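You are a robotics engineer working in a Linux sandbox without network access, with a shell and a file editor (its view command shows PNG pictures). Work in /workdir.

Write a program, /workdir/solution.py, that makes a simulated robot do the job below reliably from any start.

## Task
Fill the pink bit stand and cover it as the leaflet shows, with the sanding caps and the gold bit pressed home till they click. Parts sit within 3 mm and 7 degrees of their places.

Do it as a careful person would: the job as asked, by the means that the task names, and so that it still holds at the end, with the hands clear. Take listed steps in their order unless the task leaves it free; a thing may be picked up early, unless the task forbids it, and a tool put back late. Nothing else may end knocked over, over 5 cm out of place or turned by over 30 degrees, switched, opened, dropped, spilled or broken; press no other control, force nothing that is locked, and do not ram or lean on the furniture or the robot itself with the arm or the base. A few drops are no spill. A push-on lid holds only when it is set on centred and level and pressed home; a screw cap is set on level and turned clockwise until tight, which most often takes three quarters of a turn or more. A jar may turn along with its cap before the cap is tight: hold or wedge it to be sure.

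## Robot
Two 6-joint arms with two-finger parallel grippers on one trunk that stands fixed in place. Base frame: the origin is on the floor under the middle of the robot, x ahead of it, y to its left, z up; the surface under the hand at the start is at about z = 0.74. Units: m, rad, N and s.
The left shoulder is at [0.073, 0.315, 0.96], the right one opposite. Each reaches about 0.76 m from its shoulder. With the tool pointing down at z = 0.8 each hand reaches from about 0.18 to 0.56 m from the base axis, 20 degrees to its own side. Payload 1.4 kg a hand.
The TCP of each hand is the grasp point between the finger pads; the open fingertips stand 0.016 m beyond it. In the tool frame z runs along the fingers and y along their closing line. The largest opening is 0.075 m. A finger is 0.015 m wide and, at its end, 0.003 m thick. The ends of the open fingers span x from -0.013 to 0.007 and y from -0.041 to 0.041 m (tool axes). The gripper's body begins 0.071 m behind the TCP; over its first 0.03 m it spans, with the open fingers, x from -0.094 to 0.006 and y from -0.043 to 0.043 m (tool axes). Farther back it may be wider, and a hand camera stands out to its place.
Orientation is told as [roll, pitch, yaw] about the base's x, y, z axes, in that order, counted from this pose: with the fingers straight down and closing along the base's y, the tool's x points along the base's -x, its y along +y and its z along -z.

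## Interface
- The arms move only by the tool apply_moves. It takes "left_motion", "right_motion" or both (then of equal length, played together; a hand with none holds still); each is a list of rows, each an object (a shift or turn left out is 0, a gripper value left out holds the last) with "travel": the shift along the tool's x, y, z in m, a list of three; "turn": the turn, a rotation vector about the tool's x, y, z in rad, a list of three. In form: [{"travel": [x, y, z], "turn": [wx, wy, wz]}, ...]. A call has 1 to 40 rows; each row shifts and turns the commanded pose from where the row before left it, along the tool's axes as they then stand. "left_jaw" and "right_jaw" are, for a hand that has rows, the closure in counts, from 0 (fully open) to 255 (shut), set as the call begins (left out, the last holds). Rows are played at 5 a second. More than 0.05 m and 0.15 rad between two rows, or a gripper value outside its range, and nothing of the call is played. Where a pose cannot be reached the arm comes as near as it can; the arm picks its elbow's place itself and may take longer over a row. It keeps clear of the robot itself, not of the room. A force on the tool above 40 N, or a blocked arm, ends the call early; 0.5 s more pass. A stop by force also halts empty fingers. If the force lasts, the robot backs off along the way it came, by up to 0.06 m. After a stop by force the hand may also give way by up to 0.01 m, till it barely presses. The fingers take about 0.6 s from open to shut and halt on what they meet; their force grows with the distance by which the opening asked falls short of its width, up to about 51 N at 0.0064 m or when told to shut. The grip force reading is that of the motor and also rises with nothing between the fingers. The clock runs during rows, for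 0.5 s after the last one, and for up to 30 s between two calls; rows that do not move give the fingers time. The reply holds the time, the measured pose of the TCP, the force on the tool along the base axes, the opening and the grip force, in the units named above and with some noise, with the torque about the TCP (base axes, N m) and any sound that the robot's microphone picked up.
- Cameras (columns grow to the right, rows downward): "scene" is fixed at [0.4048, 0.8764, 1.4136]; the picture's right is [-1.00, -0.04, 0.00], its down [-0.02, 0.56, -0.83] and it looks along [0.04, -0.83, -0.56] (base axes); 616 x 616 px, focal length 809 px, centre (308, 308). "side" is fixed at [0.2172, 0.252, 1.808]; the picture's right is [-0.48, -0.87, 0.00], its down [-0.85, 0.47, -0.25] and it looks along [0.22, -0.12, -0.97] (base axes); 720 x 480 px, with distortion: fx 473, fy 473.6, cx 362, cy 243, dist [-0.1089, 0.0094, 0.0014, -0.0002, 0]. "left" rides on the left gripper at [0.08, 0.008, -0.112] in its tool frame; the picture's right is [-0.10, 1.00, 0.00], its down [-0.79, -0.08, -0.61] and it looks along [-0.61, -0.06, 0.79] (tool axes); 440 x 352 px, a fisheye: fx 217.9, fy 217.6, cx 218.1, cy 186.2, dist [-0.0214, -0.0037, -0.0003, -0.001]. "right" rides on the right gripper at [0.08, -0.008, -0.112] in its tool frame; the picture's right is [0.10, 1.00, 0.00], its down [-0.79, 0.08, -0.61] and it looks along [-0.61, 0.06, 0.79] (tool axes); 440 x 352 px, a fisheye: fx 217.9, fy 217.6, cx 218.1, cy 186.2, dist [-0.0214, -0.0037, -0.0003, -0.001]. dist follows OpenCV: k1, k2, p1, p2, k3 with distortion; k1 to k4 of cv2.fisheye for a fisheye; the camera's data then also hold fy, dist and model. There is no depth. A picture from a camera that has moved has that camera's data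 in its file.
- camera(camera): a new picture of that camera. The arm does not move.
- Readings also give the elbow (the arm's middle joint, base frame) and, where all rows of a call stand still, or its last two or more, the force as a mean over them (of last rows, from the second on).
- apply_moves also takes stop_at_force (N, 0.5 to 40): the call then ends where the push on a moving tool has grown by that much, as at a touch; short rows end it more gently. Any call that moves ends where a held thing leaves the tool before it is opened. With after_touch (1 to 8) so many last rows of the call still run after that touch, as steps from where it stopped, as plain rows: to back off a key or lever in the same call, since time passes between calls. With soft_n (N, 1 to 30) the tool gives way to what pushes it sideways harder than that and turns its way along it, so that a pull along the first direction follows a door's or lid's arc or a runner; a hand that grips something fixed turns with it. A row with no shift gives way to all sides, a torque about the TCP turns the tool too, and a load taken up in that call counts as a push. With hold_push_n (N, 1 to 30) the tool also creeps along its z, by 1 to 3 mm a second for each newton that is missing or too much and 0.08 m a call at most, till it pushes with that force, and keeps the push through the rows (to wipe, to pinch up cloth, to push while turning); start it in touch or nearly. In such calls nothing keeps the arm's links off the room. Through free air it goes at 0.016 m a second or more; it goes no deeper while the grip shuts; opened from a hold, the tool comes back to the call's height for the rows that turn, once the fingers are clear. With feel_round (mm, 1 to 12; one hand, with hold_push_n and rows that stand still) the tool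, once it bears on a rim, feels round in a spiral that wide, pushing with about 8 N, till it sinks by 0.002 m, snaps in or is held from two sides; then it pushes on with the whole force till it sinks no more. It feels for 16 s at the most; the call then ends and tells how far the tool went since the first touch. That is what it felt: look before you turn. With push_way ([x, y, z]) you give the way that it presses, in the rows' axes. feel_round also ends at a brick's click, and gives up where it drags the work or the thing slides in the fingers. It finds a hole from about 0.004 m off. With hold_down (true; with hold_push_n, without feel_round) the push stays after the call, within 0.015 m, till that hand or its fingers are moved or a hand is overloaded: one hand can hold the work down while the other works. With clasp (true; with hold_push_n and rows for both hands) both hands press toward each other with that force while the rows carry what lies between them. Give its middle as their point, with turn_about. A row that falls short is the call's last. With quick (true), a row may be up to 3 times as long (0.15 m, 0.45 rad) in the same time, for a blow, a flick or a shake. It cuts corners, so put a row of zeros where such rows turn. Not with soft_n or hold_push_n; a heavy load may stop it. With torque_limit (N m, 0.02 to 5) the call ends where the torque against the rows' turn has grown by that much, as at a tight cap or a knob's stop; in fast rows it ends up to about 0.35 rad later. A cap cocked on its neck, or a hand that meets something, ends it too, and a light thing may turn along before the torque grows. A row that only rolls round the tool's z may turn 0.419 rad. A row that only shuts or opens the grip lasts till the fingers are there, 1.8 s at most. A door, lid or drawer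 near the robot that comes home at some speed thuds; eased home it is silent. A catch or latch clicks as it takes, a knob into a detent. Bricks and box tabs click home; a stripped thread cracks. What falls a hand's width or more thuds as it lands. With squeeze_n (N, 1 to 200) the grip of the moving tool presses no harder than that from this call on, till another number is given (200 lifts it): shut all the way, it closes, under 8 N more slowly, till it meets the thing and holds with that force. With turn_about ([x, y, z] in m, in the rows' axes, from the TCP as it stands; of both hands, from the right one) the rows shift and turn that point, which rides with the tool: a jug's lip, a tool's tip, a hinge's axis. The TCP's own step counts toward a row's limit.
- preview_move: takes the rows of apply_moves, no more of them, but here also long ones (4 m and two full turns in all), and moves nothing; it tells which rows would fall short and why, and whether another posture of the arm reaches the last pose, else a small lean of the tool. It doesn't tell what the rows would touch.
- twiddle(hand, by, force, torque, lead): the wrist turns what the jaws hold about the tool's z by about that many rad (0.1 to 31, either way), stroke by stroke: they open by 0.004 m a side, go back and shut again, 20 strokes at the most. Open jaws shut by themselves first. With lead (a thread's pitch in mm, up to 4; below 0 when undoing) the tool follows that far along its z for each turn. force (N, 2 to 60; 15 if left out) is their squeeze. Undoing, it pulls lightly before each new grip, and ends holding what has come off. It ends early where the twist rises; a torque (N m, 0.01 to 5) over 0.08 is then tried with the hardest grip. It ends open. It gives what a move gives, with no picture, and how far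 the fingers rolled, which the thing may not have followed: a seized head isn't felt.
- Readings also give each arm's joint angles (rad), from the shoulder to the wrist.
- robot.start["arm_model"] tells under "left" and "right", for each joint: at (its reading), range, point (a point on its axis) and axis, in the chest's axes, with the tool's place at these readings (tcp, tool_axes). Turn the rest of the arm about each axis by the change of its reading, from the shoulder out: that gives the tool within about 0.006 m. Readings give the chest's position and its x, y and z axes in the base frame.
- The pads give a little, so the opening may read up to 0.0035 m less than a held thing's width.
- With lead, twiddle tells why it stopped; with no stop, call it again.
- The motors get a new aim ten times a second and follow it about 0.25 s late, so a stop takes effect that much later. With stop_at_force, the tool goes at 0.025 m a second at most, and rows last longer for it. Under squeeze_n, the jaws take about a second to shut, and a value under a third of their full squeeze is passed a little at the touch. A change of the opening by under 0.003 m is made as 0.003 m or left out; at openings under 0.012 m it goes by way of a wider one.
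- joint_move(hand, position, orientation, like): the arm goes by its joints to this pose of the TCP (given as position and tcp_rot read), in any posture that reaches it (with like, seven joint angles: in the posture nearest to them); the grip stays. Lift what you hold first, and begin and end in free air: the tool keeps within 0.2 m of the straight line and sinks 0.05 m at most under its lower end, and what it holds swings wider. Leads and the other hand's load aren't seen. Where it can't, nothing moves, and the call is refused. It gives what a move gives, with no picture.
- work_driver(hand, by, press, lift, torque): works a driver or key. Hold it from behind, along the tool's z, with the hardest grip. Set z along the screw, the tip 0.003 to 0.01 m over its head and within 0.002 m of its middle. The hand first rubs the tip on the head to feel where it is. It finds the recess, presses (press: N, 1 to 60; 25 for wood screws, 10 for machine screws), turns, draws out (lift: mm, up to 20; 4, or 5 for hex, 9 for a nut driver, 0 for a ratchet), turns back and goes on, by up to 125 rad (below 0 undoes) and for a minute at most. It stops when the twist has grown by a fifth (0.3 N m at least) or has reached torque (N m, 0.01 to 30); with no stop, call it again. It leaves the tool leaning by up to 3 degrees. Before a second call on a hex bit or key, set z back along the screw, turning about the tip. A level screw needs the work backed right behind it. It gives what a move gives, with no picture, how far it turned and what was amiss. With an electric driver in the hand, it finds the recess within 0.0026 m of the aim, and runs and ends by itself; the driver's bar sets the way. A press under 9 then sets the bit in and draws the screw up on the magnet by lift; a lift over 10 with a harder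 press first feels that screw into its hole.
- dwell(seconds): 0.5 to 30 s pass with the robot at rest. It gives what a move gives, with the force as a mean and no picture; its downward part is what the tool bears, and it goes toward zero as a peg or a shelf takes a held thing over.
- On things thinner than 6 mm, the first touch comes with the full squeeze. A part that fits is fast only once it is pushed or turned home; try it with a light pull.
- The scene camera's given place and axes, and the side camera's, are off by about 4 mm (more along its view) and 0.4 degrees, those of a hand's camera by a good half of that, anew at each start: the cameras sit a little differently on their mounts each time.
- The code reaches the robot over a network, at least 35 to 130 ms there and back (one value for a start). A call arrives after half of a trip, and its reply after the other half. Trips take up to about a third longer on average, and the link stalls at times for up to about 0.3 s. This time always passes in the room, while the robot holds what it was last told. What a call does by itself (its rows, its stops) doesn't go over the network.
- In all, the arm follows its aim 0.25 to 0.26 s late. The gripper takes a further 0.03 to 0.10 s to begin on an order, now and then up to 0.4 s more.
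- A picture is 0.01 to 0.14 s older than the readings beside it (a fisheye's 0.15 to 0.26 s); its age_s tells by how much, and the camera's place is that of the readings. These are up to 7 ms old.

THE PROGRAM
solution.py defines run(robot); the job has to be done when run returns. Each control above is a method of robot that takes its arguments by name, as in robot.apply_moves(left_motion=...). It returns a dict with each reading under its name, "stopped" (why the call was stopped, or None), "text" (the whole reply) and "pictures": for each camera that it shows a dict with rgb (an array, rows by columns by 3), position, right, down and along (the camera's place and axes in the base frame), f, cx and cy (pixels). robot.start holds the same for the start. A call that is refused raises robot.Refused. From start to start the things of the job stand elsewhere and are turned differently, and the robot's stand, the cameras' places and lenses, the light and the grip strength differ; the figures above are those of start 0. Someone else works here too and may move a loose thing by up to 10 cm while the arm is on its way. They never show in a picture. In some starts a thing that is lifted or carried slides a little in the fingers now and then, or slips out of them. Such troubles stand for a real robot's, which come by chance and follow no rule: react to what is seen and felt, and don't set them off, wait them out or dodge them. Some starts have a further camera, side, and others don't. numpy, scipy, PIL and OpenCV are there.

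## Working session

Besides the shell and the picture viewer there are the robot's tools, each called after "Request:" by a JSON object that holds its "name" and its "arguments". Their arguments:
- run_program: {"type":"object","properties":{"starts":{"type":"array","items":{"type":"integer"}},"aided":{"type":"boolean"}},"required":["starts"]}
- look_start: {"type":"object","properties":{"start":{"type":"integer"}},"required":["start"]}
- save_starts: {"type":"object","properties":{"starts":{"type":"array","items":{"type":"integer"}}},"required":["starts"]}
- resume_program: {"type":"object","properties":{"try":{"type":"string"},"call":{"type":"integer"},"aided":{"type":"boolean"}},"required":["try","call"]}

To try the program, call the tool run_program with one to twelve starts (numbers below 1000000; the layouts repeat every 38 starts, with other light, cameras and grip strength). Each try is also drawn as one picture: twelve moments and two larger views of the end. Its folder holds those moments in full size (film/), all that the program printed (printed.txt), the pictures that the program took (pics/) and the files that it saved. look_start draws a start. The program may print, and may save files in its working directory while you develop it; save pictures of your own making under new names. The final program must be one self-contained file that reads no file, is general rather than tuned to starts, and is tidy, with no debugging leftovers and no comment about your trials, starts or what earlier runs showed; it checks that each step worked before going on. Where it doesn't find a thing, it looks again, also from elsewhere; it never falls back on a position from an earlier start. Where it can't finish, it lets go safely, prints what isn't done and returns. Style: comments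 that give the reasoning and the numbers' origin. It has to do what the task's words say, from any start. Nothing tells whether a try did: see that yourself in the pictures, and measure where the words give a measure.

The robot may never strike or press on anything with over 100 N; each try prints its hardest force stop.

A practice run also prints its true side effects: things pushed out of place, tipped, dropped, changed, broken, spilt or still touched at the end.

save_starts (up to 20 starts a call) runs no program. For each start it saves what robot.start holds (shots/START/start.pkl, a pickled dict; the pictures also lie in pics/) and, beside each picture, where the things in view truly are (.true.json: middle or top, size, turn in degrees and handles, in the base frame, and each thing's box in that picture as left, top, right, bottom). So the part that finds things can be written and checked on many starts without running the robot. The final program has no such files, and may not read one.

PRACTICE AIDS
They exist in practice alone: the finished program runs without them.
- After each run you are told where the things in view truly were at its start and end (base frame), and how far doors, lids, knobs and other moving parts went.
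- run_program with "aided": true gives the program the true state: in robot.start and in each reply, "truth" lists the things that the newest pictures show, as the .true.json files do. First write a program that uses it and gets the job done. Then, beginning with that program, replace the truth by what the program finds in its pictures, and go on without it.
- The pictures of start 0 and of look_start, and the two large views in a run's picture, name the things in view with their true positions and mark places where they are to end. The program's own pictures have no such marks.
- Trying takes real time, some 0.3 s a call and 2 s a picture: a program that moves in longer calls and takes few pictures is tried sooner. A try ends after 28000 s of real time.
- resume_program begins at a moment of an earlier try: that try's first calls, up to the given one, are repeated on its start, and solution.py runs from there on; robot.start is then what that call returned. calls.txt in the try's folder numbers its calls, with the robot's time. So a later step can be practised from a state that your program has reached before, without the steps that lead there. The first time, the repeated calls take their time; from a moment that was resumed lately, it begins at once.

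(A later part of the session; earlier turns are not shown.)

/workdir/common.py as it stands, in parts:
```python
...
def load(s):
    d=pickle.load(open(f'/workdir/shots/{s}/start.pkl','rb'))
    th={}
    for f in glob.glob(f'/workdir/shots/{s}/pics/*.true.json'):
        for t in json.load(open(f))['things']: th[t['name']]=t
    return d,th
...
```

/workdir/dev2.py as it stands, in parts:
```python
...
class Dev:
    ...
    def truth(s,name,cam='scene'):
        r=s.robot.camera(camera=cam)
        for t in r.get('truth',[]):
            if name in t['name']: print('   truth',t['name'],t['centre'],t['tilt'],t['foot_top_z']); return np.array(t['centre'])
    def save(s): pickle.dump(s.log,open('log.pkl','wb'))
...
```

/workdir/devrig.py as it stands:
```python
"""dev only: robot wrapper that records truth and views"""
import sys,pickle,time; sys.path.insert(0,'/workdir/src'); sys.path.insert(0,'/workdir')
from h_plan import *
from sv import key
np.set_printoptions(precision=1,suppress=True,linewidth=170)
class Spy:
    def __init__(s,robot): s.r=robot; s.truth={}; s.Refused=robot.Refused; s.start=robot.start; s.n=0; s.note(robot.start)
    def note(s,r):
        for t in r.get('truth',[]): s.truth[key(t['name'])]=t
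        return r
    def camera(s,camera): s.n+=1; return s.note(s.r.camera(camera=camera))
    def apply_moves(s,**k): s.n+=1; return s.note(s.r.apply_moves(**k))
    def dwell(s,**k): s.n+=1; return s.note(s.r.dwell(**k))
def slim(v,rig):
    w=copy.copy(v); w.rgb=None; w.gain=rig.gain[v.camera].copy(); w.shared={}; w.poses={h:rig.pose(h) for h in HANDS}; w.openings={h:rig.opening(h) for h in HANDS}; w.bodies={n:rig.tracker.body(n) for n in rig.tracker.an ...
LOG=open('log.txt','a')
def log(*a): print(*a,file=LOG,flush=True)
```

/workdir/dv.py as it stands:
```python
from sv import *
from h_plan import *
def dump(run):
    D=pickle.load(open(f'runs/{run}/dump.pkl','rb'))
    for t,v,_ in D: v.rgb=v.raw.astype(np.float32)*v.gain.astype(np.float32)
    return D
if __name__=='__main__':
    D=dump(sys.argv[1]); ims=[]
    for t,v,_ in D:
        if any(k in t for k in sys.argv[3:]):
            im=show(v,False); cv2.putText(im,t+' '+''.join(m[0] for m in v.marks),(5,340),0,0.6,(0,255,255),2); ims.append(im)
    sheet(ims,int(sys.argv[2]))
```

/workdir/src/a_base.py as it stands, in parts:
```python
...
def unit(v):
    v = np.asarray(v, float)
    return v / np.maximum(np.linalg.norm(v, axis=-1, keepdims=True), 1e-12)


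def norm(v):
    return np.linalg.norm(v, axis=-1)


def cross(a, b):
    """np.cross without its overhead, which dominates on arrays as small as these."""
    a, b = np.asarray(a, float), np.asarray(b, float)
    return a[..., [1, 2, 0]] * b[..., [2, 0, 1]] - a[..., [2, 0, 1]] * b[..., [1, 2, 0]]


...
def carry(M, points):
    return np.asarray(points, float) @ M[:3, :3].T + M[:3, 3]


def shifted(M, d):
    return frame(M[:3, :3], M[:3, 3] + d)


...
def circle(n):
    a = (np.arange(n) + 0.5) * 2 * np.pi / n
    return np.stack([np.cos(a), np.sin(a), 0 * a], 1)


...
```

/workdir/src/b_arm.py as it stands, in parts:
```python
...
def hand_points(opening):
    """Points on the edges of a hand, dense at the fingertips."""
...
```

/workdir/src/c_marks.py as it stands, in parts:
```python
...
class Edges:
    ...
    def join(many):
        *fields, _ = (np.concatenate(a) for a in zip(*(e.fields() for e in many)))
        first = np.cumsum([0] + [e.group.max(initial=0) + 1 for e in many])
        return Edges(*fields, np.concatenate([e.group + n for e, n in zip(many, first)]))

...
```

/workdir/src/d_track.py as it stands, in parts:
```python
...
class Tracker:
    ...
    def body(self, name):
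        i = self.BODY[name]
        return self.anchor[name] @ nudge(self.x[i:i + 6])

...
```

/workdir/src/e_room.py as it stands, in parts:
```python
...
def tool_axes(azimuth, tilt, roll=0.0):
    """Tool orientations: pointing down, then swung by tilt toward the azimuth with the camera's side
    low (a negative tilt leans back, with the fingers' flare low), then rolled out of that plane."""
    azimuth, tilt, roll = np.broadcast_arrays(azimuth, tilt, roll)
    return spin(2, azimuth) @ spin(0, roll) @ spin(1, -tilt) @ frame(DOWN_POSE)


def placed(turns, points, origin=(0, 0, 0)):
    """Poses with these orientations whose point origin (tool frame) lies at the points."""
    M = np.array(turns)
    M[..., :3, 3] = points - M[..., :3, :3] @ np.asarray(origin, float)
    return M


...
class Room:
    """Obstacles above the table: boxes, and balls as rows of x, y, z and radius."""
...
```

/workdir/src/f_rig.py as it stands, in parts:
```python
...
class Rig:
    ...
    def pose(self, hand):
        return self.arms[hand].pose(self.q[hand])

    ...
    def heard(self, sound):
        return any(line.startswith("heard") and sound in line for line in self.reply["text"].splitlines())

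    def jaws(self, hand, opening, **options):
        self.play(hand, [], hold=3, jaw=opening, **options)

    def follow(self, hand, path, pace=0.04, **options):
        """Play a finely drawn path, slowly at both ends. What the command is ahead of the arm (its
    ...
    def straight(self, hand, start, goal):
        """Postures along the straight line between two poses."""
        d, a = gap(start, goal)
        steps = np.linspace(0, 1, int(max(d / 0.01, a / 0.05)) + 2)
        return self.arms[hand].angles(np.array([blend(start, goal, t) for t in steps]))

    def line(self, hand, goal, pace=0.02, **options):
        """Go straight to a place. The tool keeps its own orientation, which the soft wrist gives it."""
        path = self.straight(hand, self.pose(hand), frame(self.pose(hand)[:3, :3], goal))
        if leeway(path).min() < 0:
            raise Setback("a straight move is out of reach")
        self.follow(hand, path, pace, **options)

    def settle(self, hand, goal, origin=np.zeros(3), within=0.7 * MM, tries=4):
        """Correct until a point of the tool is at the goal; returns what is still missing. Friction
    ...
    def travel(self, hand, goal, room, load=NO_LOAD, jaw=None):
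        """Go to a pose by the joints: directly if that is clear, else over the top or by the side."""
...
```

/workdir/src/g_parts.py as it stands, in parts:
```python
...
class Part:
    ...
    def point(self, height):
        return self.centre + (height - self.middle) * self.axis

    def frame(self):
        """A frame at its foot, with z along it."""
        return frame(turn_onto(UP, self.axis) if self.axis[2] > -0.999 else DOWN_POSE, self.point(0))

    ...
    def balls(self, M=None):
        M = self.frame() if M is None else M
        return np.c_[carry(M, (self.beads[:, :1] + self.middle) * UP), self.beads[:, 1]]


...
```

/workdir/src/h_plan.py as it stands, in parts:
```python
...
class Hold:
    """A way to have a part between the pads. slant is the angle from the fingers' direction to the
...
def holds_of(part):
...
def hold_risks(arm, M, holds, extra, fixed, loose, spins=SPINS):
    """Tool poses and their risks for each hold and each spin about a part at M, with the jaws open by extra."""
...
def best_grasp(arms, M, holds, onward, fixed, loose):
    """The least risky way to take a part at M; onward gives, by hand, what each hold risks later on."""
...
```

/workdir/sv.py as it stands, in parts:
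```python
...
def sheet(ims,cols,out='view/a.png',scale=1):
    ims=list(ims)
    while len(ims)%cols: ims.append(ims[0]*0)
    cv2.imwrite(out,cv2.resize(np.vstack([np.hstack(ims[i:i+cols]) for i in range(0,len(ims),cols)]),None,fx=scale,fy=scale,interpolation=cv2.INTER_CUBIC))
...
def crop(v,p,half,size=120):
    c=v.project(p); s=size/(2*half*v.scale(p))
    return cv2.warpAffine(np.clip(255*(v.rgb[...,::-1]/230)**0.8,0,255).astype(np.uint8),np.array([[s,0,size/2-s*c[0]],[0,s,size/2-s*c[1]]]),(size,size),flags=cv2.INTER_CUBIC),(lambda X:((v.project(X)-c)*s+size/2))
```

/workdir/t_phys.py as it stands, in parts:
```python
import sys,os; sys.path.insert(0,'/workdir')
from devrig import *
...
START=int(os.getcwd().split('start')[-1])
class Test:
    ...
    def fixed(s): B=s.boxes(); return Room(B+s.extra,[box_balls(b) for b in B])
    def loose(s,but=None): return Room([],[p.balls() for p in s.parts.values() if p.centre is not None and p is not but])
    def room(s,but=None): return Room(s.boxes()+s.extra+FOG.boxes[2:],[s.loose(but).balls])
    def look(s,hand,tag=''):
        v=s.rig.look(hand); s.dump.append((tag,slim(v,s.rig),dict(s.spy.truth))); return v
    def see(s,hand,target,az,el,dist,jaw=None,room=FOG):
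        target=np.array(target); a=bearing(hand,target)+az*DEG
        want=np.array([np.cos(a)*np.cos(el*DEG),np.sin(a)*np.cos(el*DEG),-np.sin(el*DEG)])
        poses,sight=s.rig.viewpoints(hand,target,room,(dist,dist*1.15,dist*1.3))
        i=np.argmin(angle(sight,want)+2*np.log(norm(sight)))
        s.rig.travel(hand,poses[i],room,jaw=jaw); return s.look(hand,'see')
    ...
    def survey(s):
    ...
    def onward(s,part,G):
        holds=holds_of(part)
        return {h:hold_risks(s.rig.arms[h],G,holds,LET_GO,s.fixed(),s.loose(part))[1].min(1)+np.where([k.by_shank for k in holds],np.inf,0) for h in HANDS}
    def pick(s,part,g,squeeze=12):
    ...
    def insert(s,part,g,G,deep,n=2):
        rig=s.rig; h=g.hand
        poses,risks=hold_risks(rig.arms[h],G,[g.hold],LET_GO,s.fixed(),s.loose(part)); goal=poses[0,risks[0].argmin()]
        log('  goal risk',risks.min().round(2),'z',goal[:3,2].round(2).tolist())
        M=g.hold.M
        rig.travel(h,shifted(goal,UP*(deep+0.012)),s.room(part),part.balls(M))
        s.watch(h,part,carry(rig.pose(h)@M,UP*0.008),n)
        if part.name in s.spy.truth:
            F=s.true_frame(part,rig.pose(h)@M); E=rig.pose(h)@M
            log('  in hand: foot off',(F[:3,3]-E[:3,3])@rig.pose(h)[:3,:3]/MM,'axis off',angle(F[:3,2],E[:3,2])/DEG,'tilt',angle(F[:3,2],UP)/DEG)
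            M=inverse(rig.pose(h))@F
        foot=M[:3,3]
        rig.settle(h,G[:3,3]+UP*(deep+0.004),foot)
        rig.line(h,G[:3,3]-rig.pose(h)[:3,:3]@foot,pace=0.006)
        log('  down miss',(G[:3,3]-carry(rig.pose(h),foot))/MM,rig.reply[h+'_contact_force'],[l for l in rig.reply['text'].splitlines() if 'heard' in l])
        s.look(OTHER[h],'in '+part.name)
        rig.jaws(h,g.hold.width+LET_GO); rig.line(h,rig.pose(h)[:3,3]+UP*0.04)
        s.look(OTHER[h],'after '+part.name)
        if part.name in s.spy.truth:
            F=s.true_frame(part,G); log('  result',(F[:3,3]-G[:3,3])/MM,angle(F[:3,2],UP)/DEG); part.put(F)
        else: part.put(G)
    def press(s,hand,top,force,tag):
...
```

```bash
cd /workdir && cat >> t_phys.py <<'EOF'
def station(s,hand,part,M,tag=''):
    rig=s.rig; w=OTHER[hand]; sg=1 if hand=='left' else -1; P=np.array([0.31,0,0.92])
    H=placed(tool_axes(0,35*DEG,-sg*50*DEG),P,(0.008,0,0.014)); d=H[:3,1]*-np.sign(H[2,1])
    W=placed(tool_axes(-sg*30*DEG,-25*DEG,sg*35*DEG),P-d*0.125,rig.arms[w].true_mount[:3,3])
    rig.travel(hand,H,s.room(part),part.balls(M)); rig.travel(w,W,s.room(part),jaw=0.004)
    s.look(w,'station '+part.name+tag); s.dump[-1][1].M=M; s.look(hand,'stown '+part.name+tag); s.dump[-1][1].M=M
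    rig.travel(w,PARKED[w],s.room(part))
Test.station=station
def poke(s,h,goal,foot,top,a,b,deep,name):
    rig=s.rig; fwd=unit(goal[:3,2]*(1,1,0)); lat=cross(UP,fwd); aim=top+(a*fwd+b*lat)*MM
    rig.follow(h,rig.straight(h,rig.pose(h),placed(goal,aim+UP*0.008,foot)),0.02)
    rig.line(h,aim+UP*0.004-rig.pose(h)[:3,:3]@foot); m0=rig.settle(h,aim+UP*0.0035,foot,0.5*MM,4); R=rig.pose(h)[:3,:3]
    rig.line(h,aim-UP*deep-R@foot,pace=0.003); d=carry(rig.pose(h),foot)-top
    s.look(h,'poke'); tr=s.spy.truth.get(name,{'centre':[0,0,0],'tilt':0})
    msg=[(a,b),np.array([m0@fwd,m0@lat,m0[2]])/MM,'end',np.array([d@fwd,d@lat,d[2]])/MM,round(rig.reply[h+'_contact_force'][2]),tr['centre'][2],tr['tilt']]
    ok=d[2]<-deep+0.0016
    if ok:
        rig.line(h,top+(d*(1,1,0))-UP*0.010-R@foot,pace=0.003); d=carry(rig.pose(h),foot)-top; s.look(h,'in'); tr=s.spy.truth.get(name,tr)
        msg+=['deep',np.array([d@fwd,d@lat,d[2]])/MM,round(rig.reply[h+'_contact_force'][2]),tr['centre'][2],tr['tilt']]
    log(*msg); return ok
Test.poke=poke
EOF
cat > solution.py <<'EOF'
import sys,os; sys.path.insert(0,'/workdir')
from t_phys import *
K=START//38
def pokes(t):
        rig=t.rig; name='green'; part=t.parts[name]; T=rig.tracker.body('tray')
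        hole=min(carry(T,TRAY_HOLES),key=lambda h:norm(h-part.centre)); part.put(frame(None,hole-UP*HOLE_DEPTH))
        G=rig.tracker.body('stand')@frame(None,HOLES[name]-UP*0.010)
        holds=[Hold(part,(55,55,55,35)[K]*DEG,0.033,0.005)]
        g=best_grasp(rig.arms,part.frame(),holds,{'left':np.zeros(1)},t.fixed(),t.loose())
        t.pick(part,g,(200,200,4,200)[K]); h=g.hand; M=g.hold.M; t.station(h,part,M)
        poses,risks=hold_risks(rig.arms[h],G,[g.hold],LET_GO,t.fixed(),t.loose(part)); goal=poses[0,risks[0].argmin()]
        rig.travel(h,shifted(goal,UP*0.03),t.room(part),part.balls(M)); t.look(h,'own')
        foot=M[:3,3]; rig.line(h,goal[:3,3]+UP*0.016); t.look(h,'own')
        for a in ([-3.5,-2.8,-2.1,-1.4,-0.7,0,0.7,1.4,2.1] if K!=2 else [-1,-2,0,-3,1,-4,2]):
            top=carry(rig.tracker.body('stand'),HOLES[name]); t.poke(h,goal,foot,top,a,0,0.004 if K!=2 else 0.006,name)
            rig.line(h,rig.pose(h)[:3,3]+UP*(0.008-(carry(rig.pose(h),foot)-top)[2]))
        rig.line(h,rig.pose(h)[:3,3]+UP*0.03); t.station(h,part,M,' after')
def capping(t,size):
        rig=t.rig; name=size+' mandrel'; part=t.parts[name]; T=rig.tracker.body('tray')
        hole=min(carry(T,TRAY_HOLES),key=lambda h:norm(h-part.centre)); part.put(frame(None,hole-UP*HOLE_DEPTH))
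        G=rig.tracker.body('stand')@frame(None,HOLES[name]-UP*0.010)
        g=best_grasp(rig.arms,part.frame(),holds_of(part),t.onward(part,G),t.fixed(),t.loose())
        t.pick(part,g,200); h=g.hand; M=g.hold.M; t.station(h,part,M)
        poses,risks=hold_risks(rig.arms[h],G,[g.hold],LET_GO,t.fixed(),t.loose(part)); goal=poses[0,risks[0].argmin()]
        rig.travel(h,shifted(goal,UP*0.03),t.room(part),part.balls(M)); t.look(h,'own'); foot=M[:3,3]
        for a,b in [(0,0),(-1.2,0),(1.2,0),(0,1),(0,-1),(-2.2,0)]:
            top=carry(rig.tracker.body('stand'),HOLES[name])
            if t.poke(h,goal,foot,top,a,b,0.004,name): break
            rig.line(h,rig.pose(h)[:3,3]+UP*0.008)
        rig.jaws(h,g.hold.width+LET_GO); rig.line(h,rig.pose(h)[:3,3]+UP*0.04); t.look(h,'after'); log('mandrel',t.spy.truth[name])
        part.put(frame(None,top-UP*HOLE_DEPTH)); m=part
        part=t.parts[size+' cap']; G=frame(None,m.point(m.length))
        g=best_grasp(rig.arms,part.frame(),holds_of(part),{h:hold_risks(rig.arms[h],shifted(G,UP*0.005),holds_of(part),LET_GO,t.fixed(),Room())[1].min(1) for h in HANDS},t.fixed(),t.loose())
        t.pick(part,g,10); h=g.hand; M=g.hold.M; t.station(h,part,M)
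        poses,risks=hold_risks(rig.arms[h],G,[g.hold],LET_GO,t.fixed(),Room()); goal=poses[0,risks[0].argmin()]
        rig.travel(h,shifted(goal,UP*0.015),t.room(part),part.balls(M)); t.look(h,'own'); foot=M[:3,3]; top=G[:3,3]
        rig.settle(h,top+UP*0.003,foot,0.5*MM)
        for dz in (2,5,8):
            rig.line(h,top-UP*dz*MM-rig.pose(h)[:3,:3]@foot,pace=0.003); t.look(h,'capdown'); log('cap down',dz,(carry(rig.pose(h),foot)-top)/MM,rig.reply[h+'_contact_force'],rig.heard('click'),t.spy.truth.get(part.name,{}).get('foot_top_z'))
        rig.jaws(h,g.hold.width+LET_GO); rig.line(h,rig.pose(h)[:3,3]+UP*0.03); t.look(h,'after'); log('cap',t.spy.truth.get(part.name),t.spy.truth[name])
        part.put(shifted(G,-UP*0.006)); t.see(OTHER[h],top,0,25,0.24,0.004,t.room())
        t.press(h,part.point(part.length),(3,8,15,22,30),part.name); log('cap',t.spy.truth.get(part.name),t.spy.truth[name])
def run(robot):
    t=Test(robot); rig=t.rig
    try:
        t.survey()
        if START%38==3: pokes(t)
        else: capping(t,{2:'small',4:'large',5:'medium'}[START] if START!=4 else 'large')
    except Setback as e: log('SETBACK',e)
    finally: pickle.dump(t.dump,open('dump.pkl','wb'))
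    print(t.rig.reply['time_s'],time.process_time())
EOF
python - <<'EOF'
from common import load
for s in range(38):
    d,th=load(s)
    up=lambda n: n in th and th[n]['tilt']==0
    print(s,[k for k in('small','medium') if up(k+' mandrel') and up(k+' sanding cap')],end='; ')
EOF
```

```text
0 []; 1 []; 2 ['small']; 3 ['medium']; 4 []; 5 ['medium']; 6 ['small']; 7 []; 8 []; 9 ['small']; 10 []; 11 ['small', 'medium']; 12 ['small']; 13 []; 14 ['medium']; 15 ['small', 'medium']; 16 []; 17 ['small']; 18 ['small']; 19 ['medium']; 20 ['medium']; 21 ['small']; 22 ['small']; 23 ['small']; 24 ['medium']; 25 ['small']; 26 ['small']; 27 []; 28 ['small']; 29 []; 30 []; 31 ['small']; 32 []; 33 []; 34 []; 35 []; 36 []; 37 []; 
```

Request:
{"name": "run_program", "arguments": {"starts": [3,41,79,117,2,4,5], "aided": true}}

```text
start 3: the program ran to its end; ended at 154 s after 121 calls; force stops 0; side effects: bit green is still touched; picture: runs/018_start3/film.png
truly, at the start (base frame, m): bit stand middle [0.462, -0.069, 0.765], turned 18.0 degrees; orange polisher middle [0.468, 0.25, 0.766], turned 67.0 degrees; blue polisher middle [0.522, 0.238, 0.769], turned -90.0 degrees; green polisher middle [0.458, 0.142, 0.767], turned -90.0 degrees; yellow polisher middle [0.537, 0.114, 0.746], turned -94.0 degrees; pink polisher middle [0.522, 0.142, 0.769], turned -90.0 degrees; white polisher middle [0.546, 0.217, 0.752], turned 170.0 degrees; small mandrel middle [0.522, 0.174, 0.765], turned -90.0 degrees; medium mandrel middle [0.458, 0.206, 0.767], turned -90.0 degrees; large mandrel middle [0.378, 0.11, 0.748], turned 22.0 degrees; purple brush bit middle [0.449, 0.305, 0.746], turned -98.0 degrees; red felt bit middle [0.458, 0.174, 0.766],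 turned -90.0 degrees; drill handpiece middle [0.581, -0.23, 0.799], turned -86.0 degrees; clear dust cover middle [0.452, -0.259, 0.783], turned -151.0 degrees; small sanding cap middle [0.546, 0.176, 0.751], turned 45.0 degrees; medium sanding cap middle [0.422, 0.23, 0.755], turned -90.0 degrees
truly, at the end (base frame, m): bit stand middle [0.462, -0.069, 0.765], turned 18.0 degrees; orange polisher middle [0.468, 0.25, 0.767], turned 67.0 degrees; blue polisher middle [0.522, 0.238, 0.769], turned -90.0 degrees; green polisher middle [0.294, -0.034, 0.919], turned -117.0 degrees; yellow polisher middle [0.537, 0.114, 0.746], turned -94.0 degrees; pink polisher middle [0.522, 0.142, 0.769], turned -90.0 degrees; white polisher middle [0.546, 0.217, 0.752], turned 170.0 degrees; small mandrel middle [0.522, 0.174, 0.765], turned -90.0 degrees; medium mandrel middle [0.458, 0.206, 0.767], turned -90.0 degrees; large mandrel middle [0.378, 0.11, 0.748], turned 22.0 degrees; purple brush bit middle [0.449, 0.305, 0.746], turned -98.0 degrees; red felt bit middle [0.458, 0.174, 0.766], turned -90.0 degrees; drill handpiece middle [0.581, -0.23, 0.799], turned -86.0 degrees; clear dust cover middle [0.452, -0.259, 0.783], turned -151.0 degrees; small sanding cap middle [0.546, 0.176, 0.751], turned 46.0 degrees; medium sanding cap middle [0.422, 0.23, 0.755], turned -90.0 degrees
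154.4 10.235775345

start 41: the program ran to its end; ended at 161 s after 126 calls; force stops 0; side effects: bit green is still touched; picture: runs/018_start41/film.png
truly, at the start (base frame, m): bit stand middle [0.462, -0.069, 0.765], turned 18.0 degrees; orange polisher middle [0.468, 0.25, 0.766], turned 67.0 degrees; blue polisher middle [0.522, 0.238, 0.769], turned -90.0 degrees; green polisher middle [0.458, 0.142, 0.767], turned -90.0 degrees; yellow polisher middle [0.537, 0.114, 0.746], turned -94.0 degrees; pink polisher middle [0.522, 0.142, 0.769], turned -90.0 degrees; white polisher middle [0.546, 0.217, 0.752], turned 170.0 degrees; small mandrel middle [0.522, 0.174, 0.765], turned -90.0 degrees; medium mandrel middle [0.458, 0.206, 0.767], turned -90.0 degrees; large mandrel middle [0.378, 0.11, 0.748], turned 22.0 degrees; purple brush bit middle [0.449, 0.305, 0.746], turned -98.0 degrees; red felt bit middle [0.458, 0.174, 0.766], turned -90.0 degrees; drill handpiece middle [0.581, -0.231, 0.799], turned -86.0 degrees; clear dust cover middle [0.452, -0.259, 0.783], turned -151.0 degrees; small sanding cap middle [0.546, 0.176, 0.751], turned 45.0 degrees; medium sanding cap middle [0.422, 0.23, 0.755], turned -90.0 degrees
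truly, at the end (base frame, m): bit stand middle [0.462, -0.069, 0.765], turned 18.0 degrees; orange polisher middle [0.468, 0.25, 0.767], turned 67.0 degrees; blue polisher middle [0.522, 0.238, 0.769], turned -90.0 degrees; green polisher middle [0.295, -0.036, 0.92], turned -119.0 degrees; yellow polisher middle [0.537, 0.114, 0.746], turned -94.0 degrees; pink polisher middle [0.522, 0.142, 0.769], turned -90.0 degrees; white polisher middle [0.546, 0.217, 0.752], turned 170.0 degrees; small mandrel middle [0.522, 0.174, 0.765], turned -90.0 degrees; medium mandrel middle [0.458, 0.206, 0.767], turned -90.0 degrees; large mandrel middle [0.378, 0.11, 0.748], turned 22.0 degrees; purple brush bit middle [0.449, 0.305, 0.746], turned -98.0 degrees; red felt bit middle [0.458, 0.174, 0.766], turned -90.0 degrees; drill handpiece middle [0.581, -0.231, 0.799], turned -86.0 degrees; clear dust cover middle [0.452, -0.259, 0.783], turned -151.0 degrees; small sanding cap middle [0.546, 0.176, 0.751], turned 45.0 degrees; medium sanding cap middle [0.422, 0.23, 0.755], turned -90.0 degrees
161.0 10.153888021

start 79: the program ran to its end; ended at 141 s after 103 calls; force stops 0; side effects: bit green is still touched; picture: runs/018_start79/film.png
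truly, at the start (base frame, m): bit stand middle [0.462, -0.069, 0.765], turned 18.0 degrees; orange polisher middle [0.468, 0.25, 0.766], turned 67.0 degrees; blue polisher middle [0.522, 0.238, 0.769], turned -90.0 degrees; green polisher middle [0.458, 0.142, 0.767], turned -90.0 degrees; yellow polisher middle [0.537, 0.114, 0.746], turned -94.0 degrees; pink polisher middle [0.522, 0.142, 0.769], turned -90.0 degrees; white polisher middle [0.546, 0.217, 0.752], turned 170.0 degrees; small mandrel middle [0.522, 0.174, 0.765], turned -90.0 degrees; medium mandrel middle [0.458, 0.206, 0.767], turned -90.0 degrees; large mandrel middle [0.378, 0.11, 0.748], turned 22.0 degrees; purple brush bit middle [0.449, 0.305, 0.746], turned -98.0 degrees; red felt bit middle [0.458, 0.174, 0.766], turned -90.0 degrees; drill handpiece middle [0.581, -0.231, 0.799], turned -86.0 degrees; clear dust cover middle [0.452, -0.259, 0.783], turned -151.0 degrees; small sanding cap middle [0.546, 0.176, 0.751], turned 45.0 degrees; medium sanding cap middle [0.422, 0.23, 0.755], turned -90.0 degrees
truly, at the end (base frame, m): bit stand middle [0.462, -0.069, 0.765], turned 18.0 degrees; orange polisher middle [0.468, 0.249, 0.767], turned 67.0 degrees; blue polisher middle [0.521, 0.237, 0.77], turned -90.0 degrees; green polisher middle [0.29, -0.033, 0.923], turned -104.0 degrees; yellow polisher middle [0.537, 0.114, 0.746], turned -94.0 degrees; pink polisher middle [0.522, 0.142, 0.769], turned -90.0 degrees; white polisher middle [0.546, 0.217, 0.752], turned 170.0 degrees; small mandrel middle [0.522, 0.174, 0.765], turned -90.0 degrees; medium mandrel middle [0.458, 0.205, 0.767], turned -90.0 degrees; large mandrel middle [0.378, 0.11, 0.748], turned 22.0 degrees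; purple brush bit middle [0.449, 0.305, 0.746], turned -98.0 degrees; red felt bit middle [0.458, 0.174, 0.766], turned -90.0 degrees; drill handpiece middle [0.581, -0.231, 0.799], turned -86.0 degrees; clear dust cover middle [0.452, -0.259, 0.783], turned -151.0 degrees; small sanding cap middle [0.546, 0.176, 0.751], turned 46.0 degrees; medium sanding cap middle [0.422, 0.23, 0.755], turned -90.0 degrees
140.5 9.943286545

start 117: the program ran to its end; ended at 157 s after 119 calls; force stops 0; side effects: bit green is still touched; picture: runs/018_start117/film.png
truly, at the start (base frame, m): bit stand middle [0.462, -0.069, 0.765], turned 18.0 degrees; orange polisher middle [0.468, 0.25, 0.766], turned 67.0 degrees; blue polisher middle [0.522, 0.238, 0.769], turned -90.0 degrees; green polisher middle [0.458, 0.142, 0.767], turned -90.0 degrees; yellow polisher middle [0.537, 0.114, 0.746], turned -94.0 degrees; pink polisher middle [0.522, 0.142, 0.769], turned -90.0 degrees; white polisher middle [0.546, 0.217, 0.752], turned 170.0 degrees; small mandrel middle [0.522, 0.174, 0.765], turned -90.0 degrees; medium mandrel middle [0.458, 0.206, 0.767], turned -90.0 degrees; large mandrel middle [0.378, 0.11, 0.748], turned 22.0 degrees; purple brush bit middle [0.449, 0.305, 0.746], turned -98.0 degrees; red felt bit middle [0.458, 0.174, 0.766], turned -90.0 degrees; drill handpiece middle [0.581, -0.23, 0.799], turned -86.0 degrees; clear dust cover middle [0.452, -0.259, 0.783], turned -151.0 degrees; small sanding cap middle [0.546, 0.176, 0.751], turned 45.0 degrees; medium sanding cap middle [0.422, 0.23, 0.755], turned -90.0 degrees
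truly, at the end (base frame, m): bit stand middle [0.462, -0.069, 0.765], turned 18.0 degrees; orange polisher middle [0.468, 0.25, 0.767], turned 67.0 degrees; blue polisher middle [0.522, 0.239, 0.769], turned -90.0 degrees; green polisher middle [0.295, -0.037, 0.919], turned -11.0 degrees; yellow polisher middle [0.537, 0.114, 0.746], turned -94.0 degrees; pink polisher middle [0.522, 0.142, 0.769], turned -90.0 degrees; white polisher middle [0.547, 0.218, 0.752], turned 170.0 degrees; small mandrel middle [0.522, 0.174, 0.765], turned -90.0 degrees; medium mandrel middle [0.458, 0.206, 0.767], turned -90.0 degrees; large mandrel middle [0.378, 0.11, 0.748], turned 22.0 degrees; purple brush bit middle [0.449, 0.305, 0.746], turned -98.0 degrees; red felt bit middle [0.458, 0.174, 0.766], turned -90.0 degrees; drill handpiece middle [0.581, -0.23, 0.799], turned -86.0 degrees; clear dust cover middle [0.452, -0.259, 0.783], turned -151.0 degrees; small sanding cap middle [0.546, 0.176, 0.751], turned 46.0 degrees; medium sanding cap middle [0.422, 0.23, 0.755], turned -90.0 degrees
157.4 10.087432043

start 2: the program ran to its end; ended at 189 s after 145 calls; force stops 0; side effects: none; picture: runs/018_start2/film.png
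truly, at the start (base frame, m): bit stand middle [0.461, -0.027, 0.765], turned -139.0 degrees; orange polisher middle [0.56, 0.188, 0.747], turned 136.0 degrees; blue polisher middle [0.522, 0.238, 0.769], turned -90.0 degrees; green polisher middle [0.494, 0.178, 0.768], turned 108.0 degrees; yellow polisher middle [0.49, 0.206, 0.767], turned -90.0 degrees; pink polisher middle [0.522, 0.142, 0.769], turned -90.0 degrees; white polisher middle [0.458, 0.238, 0.767], turned -90.0 degrees; small mandrel middle [0.522, 0.174, 0.765], turned -90.0 degrees; medium mandrel middle [0.426, 0.262, 0.754], turned 81.0 degrees; large mandrel middle [0.591, 0.167, 0.748], turned -137.0 degrees; purple brush bit middle [0.522, 0.206, 0.767], turned -90.0 degrees; red felt bit middle [0.562, 0.227, 0.746], turned 175.0 degrees; drill handpiece middle [0.579, -0.226, 0.799], turned -87.0 degrees; clear dust cover middle [0.431, -0.345, 0.782], turned 61.0 degrees; small sanding cap middle [0.422, 0.15, 0.753], turned -90.0 degrees; medium sanding cap middle [0.617, 0.186, 0.746], turned 58.0 degrees
truly, at the end (base frame, m): bit stand middle [0.461, -0.027, 0.765], turned -139.0 degrees; orange polisher middle [0.56, 0.188, 0.747], turned 136.0 degrees; blue polisher middle [0.522, 0.238, 0.769], turned -90.0 degrees; green polisher middle [0.494, 0.178, 0.768], turned 107.0 degrees; yellow polisher middle [0.49, 0.206, 0.767], turned -90.0 degrees; pink polisher middle [0.522, 0.142, 0.769], turned -90.0 degrees; white polisher middle [0.458, 0.238, 0.767], turned -90.0 degrees; small mandrel middle [0.514, 0.041, 0.766], turned -108.0 degrees; medium mandrel middle [0.426, 0.262, 0.754], turned 81.0 degrees; large mandrel middle [0.591, 0.167, 0.748], turned -137.0 degrees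; purple brush bit middle [0.522, 0.206, 0.767], turned -90.0 degrees; red felt bit middle [0.562, 0.227, 0.746], turned 175.0 degrees; drill handpiece middle [0.579, -0.226, 0.799], turned -87.0 degrees; clear dust cover middle [0.431, -0.345, 0.782], turned 61.0 degrees; small sanding cap middle [0.515, 0.041, 0.782], turned -141.0 degrees; medium sanding cap middle [0.617, 0.186, 0.746], turned 58.0 degrees
188.7 13.879076522

start 4: the program ran to its end; ended at 177 s after 115 calls; force stops 0; side effects: none; picture: runs/018_start4/film.png
truly, at the start (base frame, m): bit stand middle [0.479, -0.096, 0.765], turned -162.0 degrees; orange polisher middle [0.49, 0.124, 0.767], turned -90.0 degrees; blue polisher middle [0.564, 0.193, 0.747], turned 79.0 degrees; green polisher middle [0.392, 0.054, 0.746], turned -82.0 degrees; yellow polisher middle [0.49, 0.156, 0.767], turned -90.0 degrees; pink polisher middle [0.579, 0.077, 0.746], turned 135.0 degrees; white polisher middle [0.569, 0.126, 0.746], turned -175.0 degrees; small mandrel middle [0.522, 0.124, 0.765], turned -90.0 degrees; medium mandrel middle [0.538, 0.203, 0.767], turned 27.0 degrees; large mandrel middle [0.49, 0.188, 0.77], turned -90.0 degrees; purple brush bit middle [0.422, 0.073, 0.752], turned 168.0 degrees; red felt bit middle [0.407, 0.027, 0.746], turned -76.0 degrees; drill handpiece middle [0.575, -0.285, 0.799], turned -90.0 degrees; clear dust cover middle [0.402, -0.349, 0.781], turned 102.0 degrees; small sanding cap middle [0.593, 0.155, 0.745], turned -14.0 degrees; medium sanding cap middle [0.422, 0.18, 0.755], turned -90.0 degrees
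truly, at the end (base frame, m): bit stand middle [0.478, -0.095, 0.765], turned -162.0 degrees; orange polisher middle [0.49, 0.124, 0.767], turned -90.0 degrees; blue polisher middle [0.564, 0.192, 0.747], turned 78.0 degrees; green polisher middle [0.392, 0.054, 0.746], turned -82.0 degrees; yellow polisher middle [0.49, 0.156, 0.767], turned -90.0 degrees; pink polisher middle [0.579, 0.077, 0.746], turned 135.0 degrees; white polisher middle [0.569, 0.126, 0.746], turned -175.0 degrees; small mandrel middle [0.522, 0.124, 0.765], turned -90.0 degrees; medium mandrel middle [0.538, 0.203, 0.767], turned 27.0 degrees; large mandrel middle [0.496, -0.072, 0.77], turned -140.0 degrees; purple brush bit middle [0.423, 0.074, 0.752], turned 168.0 degrees; red felt bit middle [0.407, 0.027, 0.746], turned -76.0 degrees; drill handpiece middle [0.575, -0.285, 0.799], turned -90.0 degrees; clear dust cover middle [0.402, -0.349, 0.781], turned 102.0 degrees; small sanding cap middle [0.593, 0.155, 0.745], turned -14.0 degrees; medium sanding cap middle [0.422, 0.18, 0.755], turned -90.0 degrees
176.6 14.58920844

start 5: the program ran to its end; ended at 156 s after 106 calls; force stops 0; side effects: none; picture: runs/018_start5/film.png
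truly, at the start (base frame, m): bit stand middle [0.48, -0.067, 0.765], turned 172.0 degrees; orange polisher middle [0.436, 0.275, 0.746], turned -111.0 degrees; blue polisher middle [0.449, 0.117, 0.746], turned 63.0 degrees; green polisher middle [0.557, 0.134, 0.752], turned -159.0 degrees; yellow polisher middle [0.557, 0.177, 0.747], turned 60.0 degrees; pink polisher middle [0.522, 0.142, 0.769], turned -90.0 degrees; white polisher middle [0.458, 0.238, 0.767], turned -90.0 degrees; small mandrel middle [0.522, 0.174, 0.765], turned -90.0 degrees; medium mandrel middle [0.458, 0.206, 0.767], turned -90.0 degrees; large mandrel middle [0.578, 0.249, 0.748], turned -177.0 degrees; purple brush bit middle [0.499, 0.197, 0.767], turned 27.0 degrees; red felt bit middle [0.405, 0.129, 0.747], turned -38.0 degrees; drill handpiece middle [0.569, -0.23, 0.799], turned -76.0 degrees; clear dust cover middle [0.464, -0.332, 0.782], turned 96.0 degrees; small sanding cap middle [0.479, 0.114, 0.745], turned -118.0 degrees; medium sanding cap middle [0.422, 0.23, 0.755], turned -90.0 degrees
truly, at the end (base frame, m): bit stand middle [0.48, -0.067, 0.765], turned 172.0 degrees; orange polisher middle [0.436, 0.275, 0.746], turned -111.0 degrees; blue polisher middle [0.449, 0.117, 0.746], turned 63.0 degrees; green polisher middle [0.557, 0.134, 0.752], turned -159.0 degrees; yellow polisher middle [0.556, 0.177, 0.747], turned 58.0 degrees; pink polisher middle [0.522, 0.142, 0.769], turned -90.0 degrees; white polisher middle [0.458, 0.238, 0.767], turned -90.0 degrees; small mandrel middle [0.522, 0.174, 0.765], turned -90.0 degrees; medium mandrel middle [0.536, -0.06, 0.767], turned -163.0 degrees; large mandrel middle [0.578, 0.249, 0.748], turned -177.0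 degrees; purple brush bit middle [0.499, 0.197, 0.768], turned 26.0 degrees; red felt bit middle [0.405, 0.129, 0.747], turned -38.0 degrees; drill handpiece middle [0.569, -0.23, 0.799], turned -76.0 degrees; clear dust cover middle [0.464, -0.332, 0.782], turned 96.0 degrees; small sanding cap middle [0.479, 0.114, 0.745], turned -118.0 degrees; medium sanding cap middle [0.537, -0.061, 0.784], turned -154.0 degrees
156.0 12.499284556
```

```bash
cd /workdir && for s in 3 41 79 117 2 4 5; do echo == $s; sed -e 's/  */ /g' -e "s/'size.*'yaw'/ /g" -e "s/, 'box[^}]*//g" runs/018_start$s/log.txt | cut -c1-260; done
```

```text
== 3
pick green left risk 0.01 slant 55 h 33 depth 5.0 w 12.0 open 26 z [0.77, 0.28, -0.57]
 marks ['tray', 'stand'] miss [ 0.2 -0.3 0.1] opening 10.8 10.8 grip 51.7 turn 0.5118159901238823
(-3.5, 0) [-0.1 0.1 -0.4] end [-2.1 -0.3 -2.1] 2 0.779 0
(-2.8, 0) [ 0.4 -0.2 0.5] end [-0.8 -0.6 0. ] 5 0.781 0
(-2.1, 0) [0. 0.5 0.5] end [-1.5 0.3 -2.8] 2 0.778 0 deep [-2. 0.2 -9.8] 1 0.771 0
(-1.4, 0) [ 0. -0.1 -0.5] end [-1.7 -0.2 -4.5] 3 0.777 0 deep [-1.6 0.1 -9.2] 1 0.772 0
(-0.7, 0) [ 0.2 -0.1 -0.4] end [-0.7 -0.7 -1.2] 10 0.781 0
(0, 0) [0.4 0. 0.2] end [-0. -0.8 -0.3] 11 0.781 0
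(0.7, 0) [-0.1 -0.5 0.3] end [ 0.1 -0.9 -0.2] 11 0.781 1
(1.4, 0) [-0.4 0.1 -0.2] end [ 1.7 -0.7 1.2] 14 0.783 1
(2.1, 0) [-0.6 0.2 -0.3] end [6. 0.5 2.1] 9 0.783 1
== 41
pick green left risk 0.01 slant 55 h 33 depth 5.0 w 12.0 open 26 z [0.77, 0.28, -0.57]
 marks ['tray', 'stand'] miss [-0.3 -1.2 0.6] opening 10.9 10.9 grip 51.7 turn 0.47701548710877045
(-3.5, 0) [ 0. 0.2 -0.4] end [-1.7 -0.2 -2. ] 2 0.78 0
(-2.8, 0) [-0.8 -0.1 -0.3] end [-2.1 0.7 -1.5] 1 0.78 1
(-2.1, 0) [ 0.1 -0.6 0.4] end [-0.6 -0.6 -1. ] 5 0.781 0
(-1.4, 0) [-0.7 -1. -0.6] end [-1.9 0.2 -3.5] 2 0.778 1 deep [ -1.6 -0.3 -10.1] 3 0.772 1
(-0.7, 0) [ 0.2 -0.7 -0.1] end [-0.1 -1.3 -1. ] 8 0.781 1
(0, 0) [ 0. -0.1 -0.1] end [ 0.2 -0.5 -0.8] 9 0.781 0
(0.7, 0) [-0.3 -0.4 0. ] end [ 1.6 -0.5 0.8] 9 0.783 0
(1.4, 0) [-0.2 -0.3 -0. ] end [5.5 0.4 1. ] 8 0.783 1
(2.1, 0) [-0.3 -0.7 0. ] end [6. 0.6 1. ] 8 0.783 0
== 79
pick green left risk 0.01 slant 55 h 33 depth 5.0 w 12.0 open 26 z [0.81, 0.14, -0.57]
 marks ['tray', 'stand'] miss [0.4 0.2 0.5] opening 11.299999999999999 11.299999999999999 grip 6.6 turn 0.4576830032777064
(-1, 0) [-0. -0. -0.3] end [-0.9 -0.6 -5.8] 1 0.775 0 deep [ -0.7 -0.8 -10.1] 2 0.772 0
(-2, 0) [-0. -0. -0.3] end [ 1.6 0.2 -1.9] 4 0.781 5
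(0, 0) [ 0. 0.1 -0.2] end [ 3.9 0.3 -1.3] 6 0.781 10
(-3, 0) [-0.4 -0.3 0.2] end [ 0.8 -0.1 -0.8] 4 0.782 16
(1, 0) [0.5 0.2 0.6] end [ 4.9 -0.1 -2.1] 4 0.781 24
(-4, 0) [ 0.2 -0.1 -0.3] end [-1.5 0.2 -3.4] 4 0.781 30
(2, 0) [0.1 0.1 0.5] end [ 3.2 0.4 -4.3] 3 0.78 33
== 117
pick green left risk 0.01 slant 35 h 33 depth 5.0 w 12.0 open 26 z [0.2, -0.54, -0.82]
 marks ['tray', 'stand'] miss [-0.8 0.2 0. ] opening 10.7 10.7 grip 51.2 turn 0.7154111149339374
(-3.5, 0) [ 0.3 0.2 -0.2] end [-3.8 -0.1 -0.7] 9 0.783 0
(-2.8, 0) [-0. 0.2 0.1] end [-2.8 0.4 0.2] 10 0.783 0
(-2.1, 0) [ 0.1 0.1 -0.3] end [-2.3 -0.2 0.5] 10 0.783 0
(-1.4, 0) [-0.8 0.3 0.2] end [ 0.7 -0.2 -1.7] 3 0.78 0
(-0.7, 0) [-0. 0.4 0.1] end [ 0.4 0.3 -2.7] 2 0.779 1 deep [ 0.3 0.1 -10. ] 2 0.772 1
(0, 0) [-0.8 -0.7 -0.3] end [ 0.7 -0.6 -3.6] -2 0.778 0 deep [ 0.3 -0.4 -9.9] 1 0.772 0
(0.7, 0) [-0.2 -0.1 -0.3] end [ 0.2 0.2 -3.4] 1 0.779 0 deep [ 0.2 0.1 -10.5] 2 0.772 0
(1.4, 0) [0.3 0.4 0.2] end [ 1. -0.1 -1.4] 6 0.781 0
(2.1, 0) [-0.7 -0.2 -0.6] end [ 2.1 0.2 -0.7] 6 0.782 1
== 2
pick small mandrel left risk 0.04 slant 15 h 32 depth 13.8 w 6.6 open 21 z [0.25, -0.04, -0.97]
 marks ['tray', 'stand'] miss [ 1.4 -0.3 1.7] opening 6.3 6.3 grip 52.0 turn 0.30248095761540666
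(0, 0) [-0.2 -0. 0.2] end [-0.3 -0.3 -2.3] 2 0.78 0
(-1.2, 0) [ 1.7 -0.1 2.9] end [ 0.3 -0.6 -0.7] 0 0.781 0
(1.2, 0) [ 0.5 -0. 0.2] end [-0.3 1. -1.5] 1 0.781 0
(0, 1) [-0.8 0.1 -0.7] end [-1. 0.9 -2.2] 2 0.78 0
(0, -1) [-0.1 0.2 -0.1] end [-0.1 -0.2 -1.6] 3 0.781 0
(-2.2, 0) [-0.5 1. -0.2] end [-1.9 0.5 -5.7] 1 0.776 0 deep [-2.6 0.7 -9.3] 1 0.773 0
mandrel {'name': 'small mandrel', 'centre': [0.514, 0.04, 0.766],  : -104.0, 'tilt': 1, 'foot_top_z': [0.746, 0.785]}
pick small cap left risk 0.04 slant 15 h 7 depth 13.8 w 10.0 open 24 z [0.24, 0.09, -0.97]
 marks ['tray', 'stand'] miss [-0. -0. 0.5] opening 9.0 9.0 grip 32.8 turn 0.5361792860840315
cap down 2 [-0.7 0.6 -4.3] [5.1, -2.8, -1.3] False [0.781, 0.796]
cap down 5 [ 0.9 -0.1 -3.5] [-4.8, 2.1, 0.3] False [0.782, 0.798]
cap down 8 [-0.3 -0.1 -7.7] [0.1, -0.8, 1.2] False [0.778, 0.793]
cap {'name': 'small sanding cap', 'centre': [0.514, 0.042, 0.783],  : -107.0, 'tilt': 2, 'foot_top_z': [0.746, 0.785]}
press tilt 14.999999999999998
 push 3 [ 1. -1.1 -6. ] [-1.6, 1.0, 4.7] time_s: 173.8 | left_position: [0.5126, 0.0385, 0.8072] | le []
 truth [ 0.7 1.6 -11.9] 3
 push 8 [ 1.9 -1.5 -7.8] [2.1, 0.0, 11.3] time_s: 176.8 | left_position: [0.5134, 0.0381, 0.8053] | le ['heard: snap']
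 truth [ 0.8 0.6 -12.9] 3
 push 15 [ 3.9 -2.1 -9.6] [1.6, -0.1, 16.9] time_s: 179.8 | left_position: [0.5152, 0.0374, 0.8035] | le []
 truth [ 2.8 -0.3 -12.9] 7
 push 22 [ 4.1 -2.5 -10.6] [-2.6, 2.8, 22.8] time_s: 182.8 | left_position: [0.5153, 0.037, 0.8025] | lef []
 truth [ 2.8 -0.3 -12.9] 8
 push 30 [ 1.7 -1.7 -17.4] [-2.5, 0.7, 29.8] time_s: 185.9 | left_position: [0.513, 0.0379, 0.7957] | lef []
 truth [ 3.8 -0.2 -12.9] 10
 truth [ -0.3 1.5 -11.9] 1
cap {'name': 'small sanding cap', 'centre': [0.515, 0.041, 0.782],  : -108.0, 'tilt': 1, 'foot_top_z': [0.746, 0.785]}
== 4
pick large mandrel left risk 0.01 slant 30 h 38 depth 8.0 w 12.4 open 26 z [0.49, 0.09, -0.87]
 marks ['tray', 'stand'] miss [1.2 0.4 0.9] opening 12.5 12.3 grip 59.3 turn 0.6345929944595652
(0, 0) [-1.8 -0.5 -1.4] end [-0.4 0.4 -1.9] 4 0.784 0
(-1.2, 0) [-0.2 0.2 0.1] end [-0.7 -0.1 -2.7] 2 0.783 1 deep [ -1.3 0.4 -10.6] 2 0.775 1
mandrel {'name': 'large mandrel', 'centre': [0.497, -0.073, 0.77],  : -141.0, 'tilt': 1, 'foot_top_z': [0.746, 0.794]}
pick large cap left risk 0.01 slant 30 h 16 depth 8.0 w 16.0 open 30 z [0.49, 0.09, -0.87]
 marks ['tray', 'stand'] miss [-0.3 -0.1 -0.5] opening 15.2 15.2 grip 12.1 turn 0.2775569619460334
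cap down 2 [-0.3 0.2 -0.8] [0.4, 0.5, 1.2] False None
cap down 5 [ 0. -0.3 -4.7] [-1.4, 1.9, 1.5] False None
cap down 8 [-0.3 -0.1 -8.6] [-0.1, 0.6, 1.2] False None
cap None {'name': 'large mandrel', 'centre': [0.497, -0.073, 0.77],  : -141.0, 'tilt': 0, 'foot_top_z': [0.746, 0.794]}
press tilt 29.999999999999996
 push 3 [ 3. -1.7 -14.4] [-0.9, 0.5, 5.3] time_s: 160.3 | left_position: [0.4998, -0.0679, 0.8134] | l []
 push 8 [ 4.2 -2.5 -16.7] [-4.1, 3.7, 10.8] time_s: 163.6 | left_position: [0.5009, -0.0688, 0.8109] | l ['heard: snap']
 push 15 [ 5. -2.5 -17.7] [-5.4, 3.6, 16.4] time_s: 166.8 | left_position: [0.5017, -0.0688, 0.8098] | l []
 push 22 [ 6. -2.7 -19.6] [-5.4, 5.1, 23.1] time_s: 170.0 | left_position: [0.5026, -0.069, 0.8078] | le []
 push 30 [ 20. -13.3 -44.6] [-2.5, 1.7, 8.6] time_s: 173.3 | left_position: [0.5156, -0.0804, 0.7816] | l []
cap None {'name': 'large mandrel', 'centre': [0.496, -0.072, 0.77],  : -140.0, 'tilt': 4, 'foot_top_z': [0.745, 0.795]}
== 5
pick medium mandrel left risk 0.02 slant 45 h 38 depth 8.0 w 9.4 open 23 z [0.61, 0.35, -0.71]
 marks ['tray'] miss [ 0.3 0.1 -0.1] opening 9.5 9.5 grip 57.2 turn 0.8547921517777889
(0, 0) [-0.4 0. 0. ] end [-0.2 -0.2 -1.3] 7 0.781 1
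(-1.2, 0) [ 0.1 -0.4 0.3] end [-0.4 0.3 -3.8] 2 0.777 1 deep [-0.8 -0.2 -9.5] 1 0.771 1
mandrel {'name': 'medium mandrel', 'centre': [0.536, -0.06, 0.768],  : -158.0, 'tilt': 1, 'foot_top_z': [0.746, 0.789]}
pick medium cap left risk 0.03 slant 45 h 13 depth 11.5 w 13.0 open 27 z [0.66, 0.24, -0.71]
 marks ['tray'] miss [-0. 0.1 0.3] opening 12.1 12.1 grip 19.0 turn 0.29826967859146586
cap down 2 [ 0.1 -0.6 -1.1] [-0.8, 0.1, 1.2] False [0.789, 0.808]
cap down 5 [-0.3 -0.1 -5.4] [1.5, -0.7, 0.4] False [0.784, 0.803]
cap down 8 [-0.1 0.1 -8.3] [-1.7, 1.2, 1.4] False [0.782, 0.801]
cap {'name': 'medium sanding cap', 'centre': [0.536, -0.06, 0.785],  : -158.0, 'tilt': 1, 'foot_top_z': [0.746, 0.789]}
press tilt 35.0
 push 3 [ 2.3 -2.3 -9.1] [-4.3, 3.2, 5.7] time_s: 140.4 | left_position: [0.5365, -0.0539, 0.8032] | l []
 truth [ 3.5 -1.5 -17.7] 6
 push 8 [ 3.4 -2.3 -10.8] [-4.6, 3.1, 10.4] time_s: 143.6 | left_position: [0.5376, -0.0539, 0.8013] | l ['heard: snap']
 truth [ 3.6 -2.5 -18.7] 9
 push 15 [ 3.9 -3. -13. ] [-5.2, 4.0, 18.5] time_s: 146.7 | left_position: [0.538, -0.0546, 0.799] | lef []
 truth [ 4.6 -2.5 -18.7] 11
 push 22 [ 3.9 -3.8 -14.2] [-8.1, 6.8, 23.9] time_s: 149.9 | left_position: [0.538, -0.0554, 0.7976] | le []
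 truth [ 4.6 -3.5 -18.7] 12
 push 30 [ 2.6 -3.3 -21.8] [-12.4, 9.4, 32.2] time_s: 153.1 | left_position: [0.5366, -0.0549, 0.7899] | l []
 truth [ 4.6 -3.5 -18.7] 13
 truth [ 1.5 -0.5 -17.7] 4
cap {'name': 'medium sanding cap', 'centre': [0.537, -0.061, 0.784],  : -163.0, 'tilt': 4, 'foot_top_z': [0.746, 0.789]}
```

```bash
cd /workdir && cat > dv3.py <<'EOF'
from dv import *
ims=[]
for run in sys.argv[1:]:
    D=dump(run)
    for t,v,tr in D:
        if t.startswith('station') and 'after' not in t or (run.endswith('79') and t.startswith('station')):
            h=OTHER[v.camera]; P=v.poses[h]; F=P@v.M; o=v.openings[h]
            im,pr=crop(v,carry(P,(0,0,0.008)),0.045,400); im=np.ascontiguousarray(im)
            for p in carry(F,np.array([0,0.025])[:,None]*UP): cv2.circle(im,tuple(int(x) for x in pr(p)),2,(255,255,0),-1)
            for p in carry(P,hand_points(o)[:160]): cv2.circle(im,tuple(int(x) for x in pr(p)),1,(0,255,0),-1)
            cv2.putText(im,run[9:]+' '+t[8:]+' '+''.join(m[0] for m in v.marks),(5,390),0,0.5,(0,255,255),1); ims.append(im)
sheet(ims,4)
EOF
python dv3.py 018_start{3,41,79,117,2,4,5}
```

```text
(no output)
```

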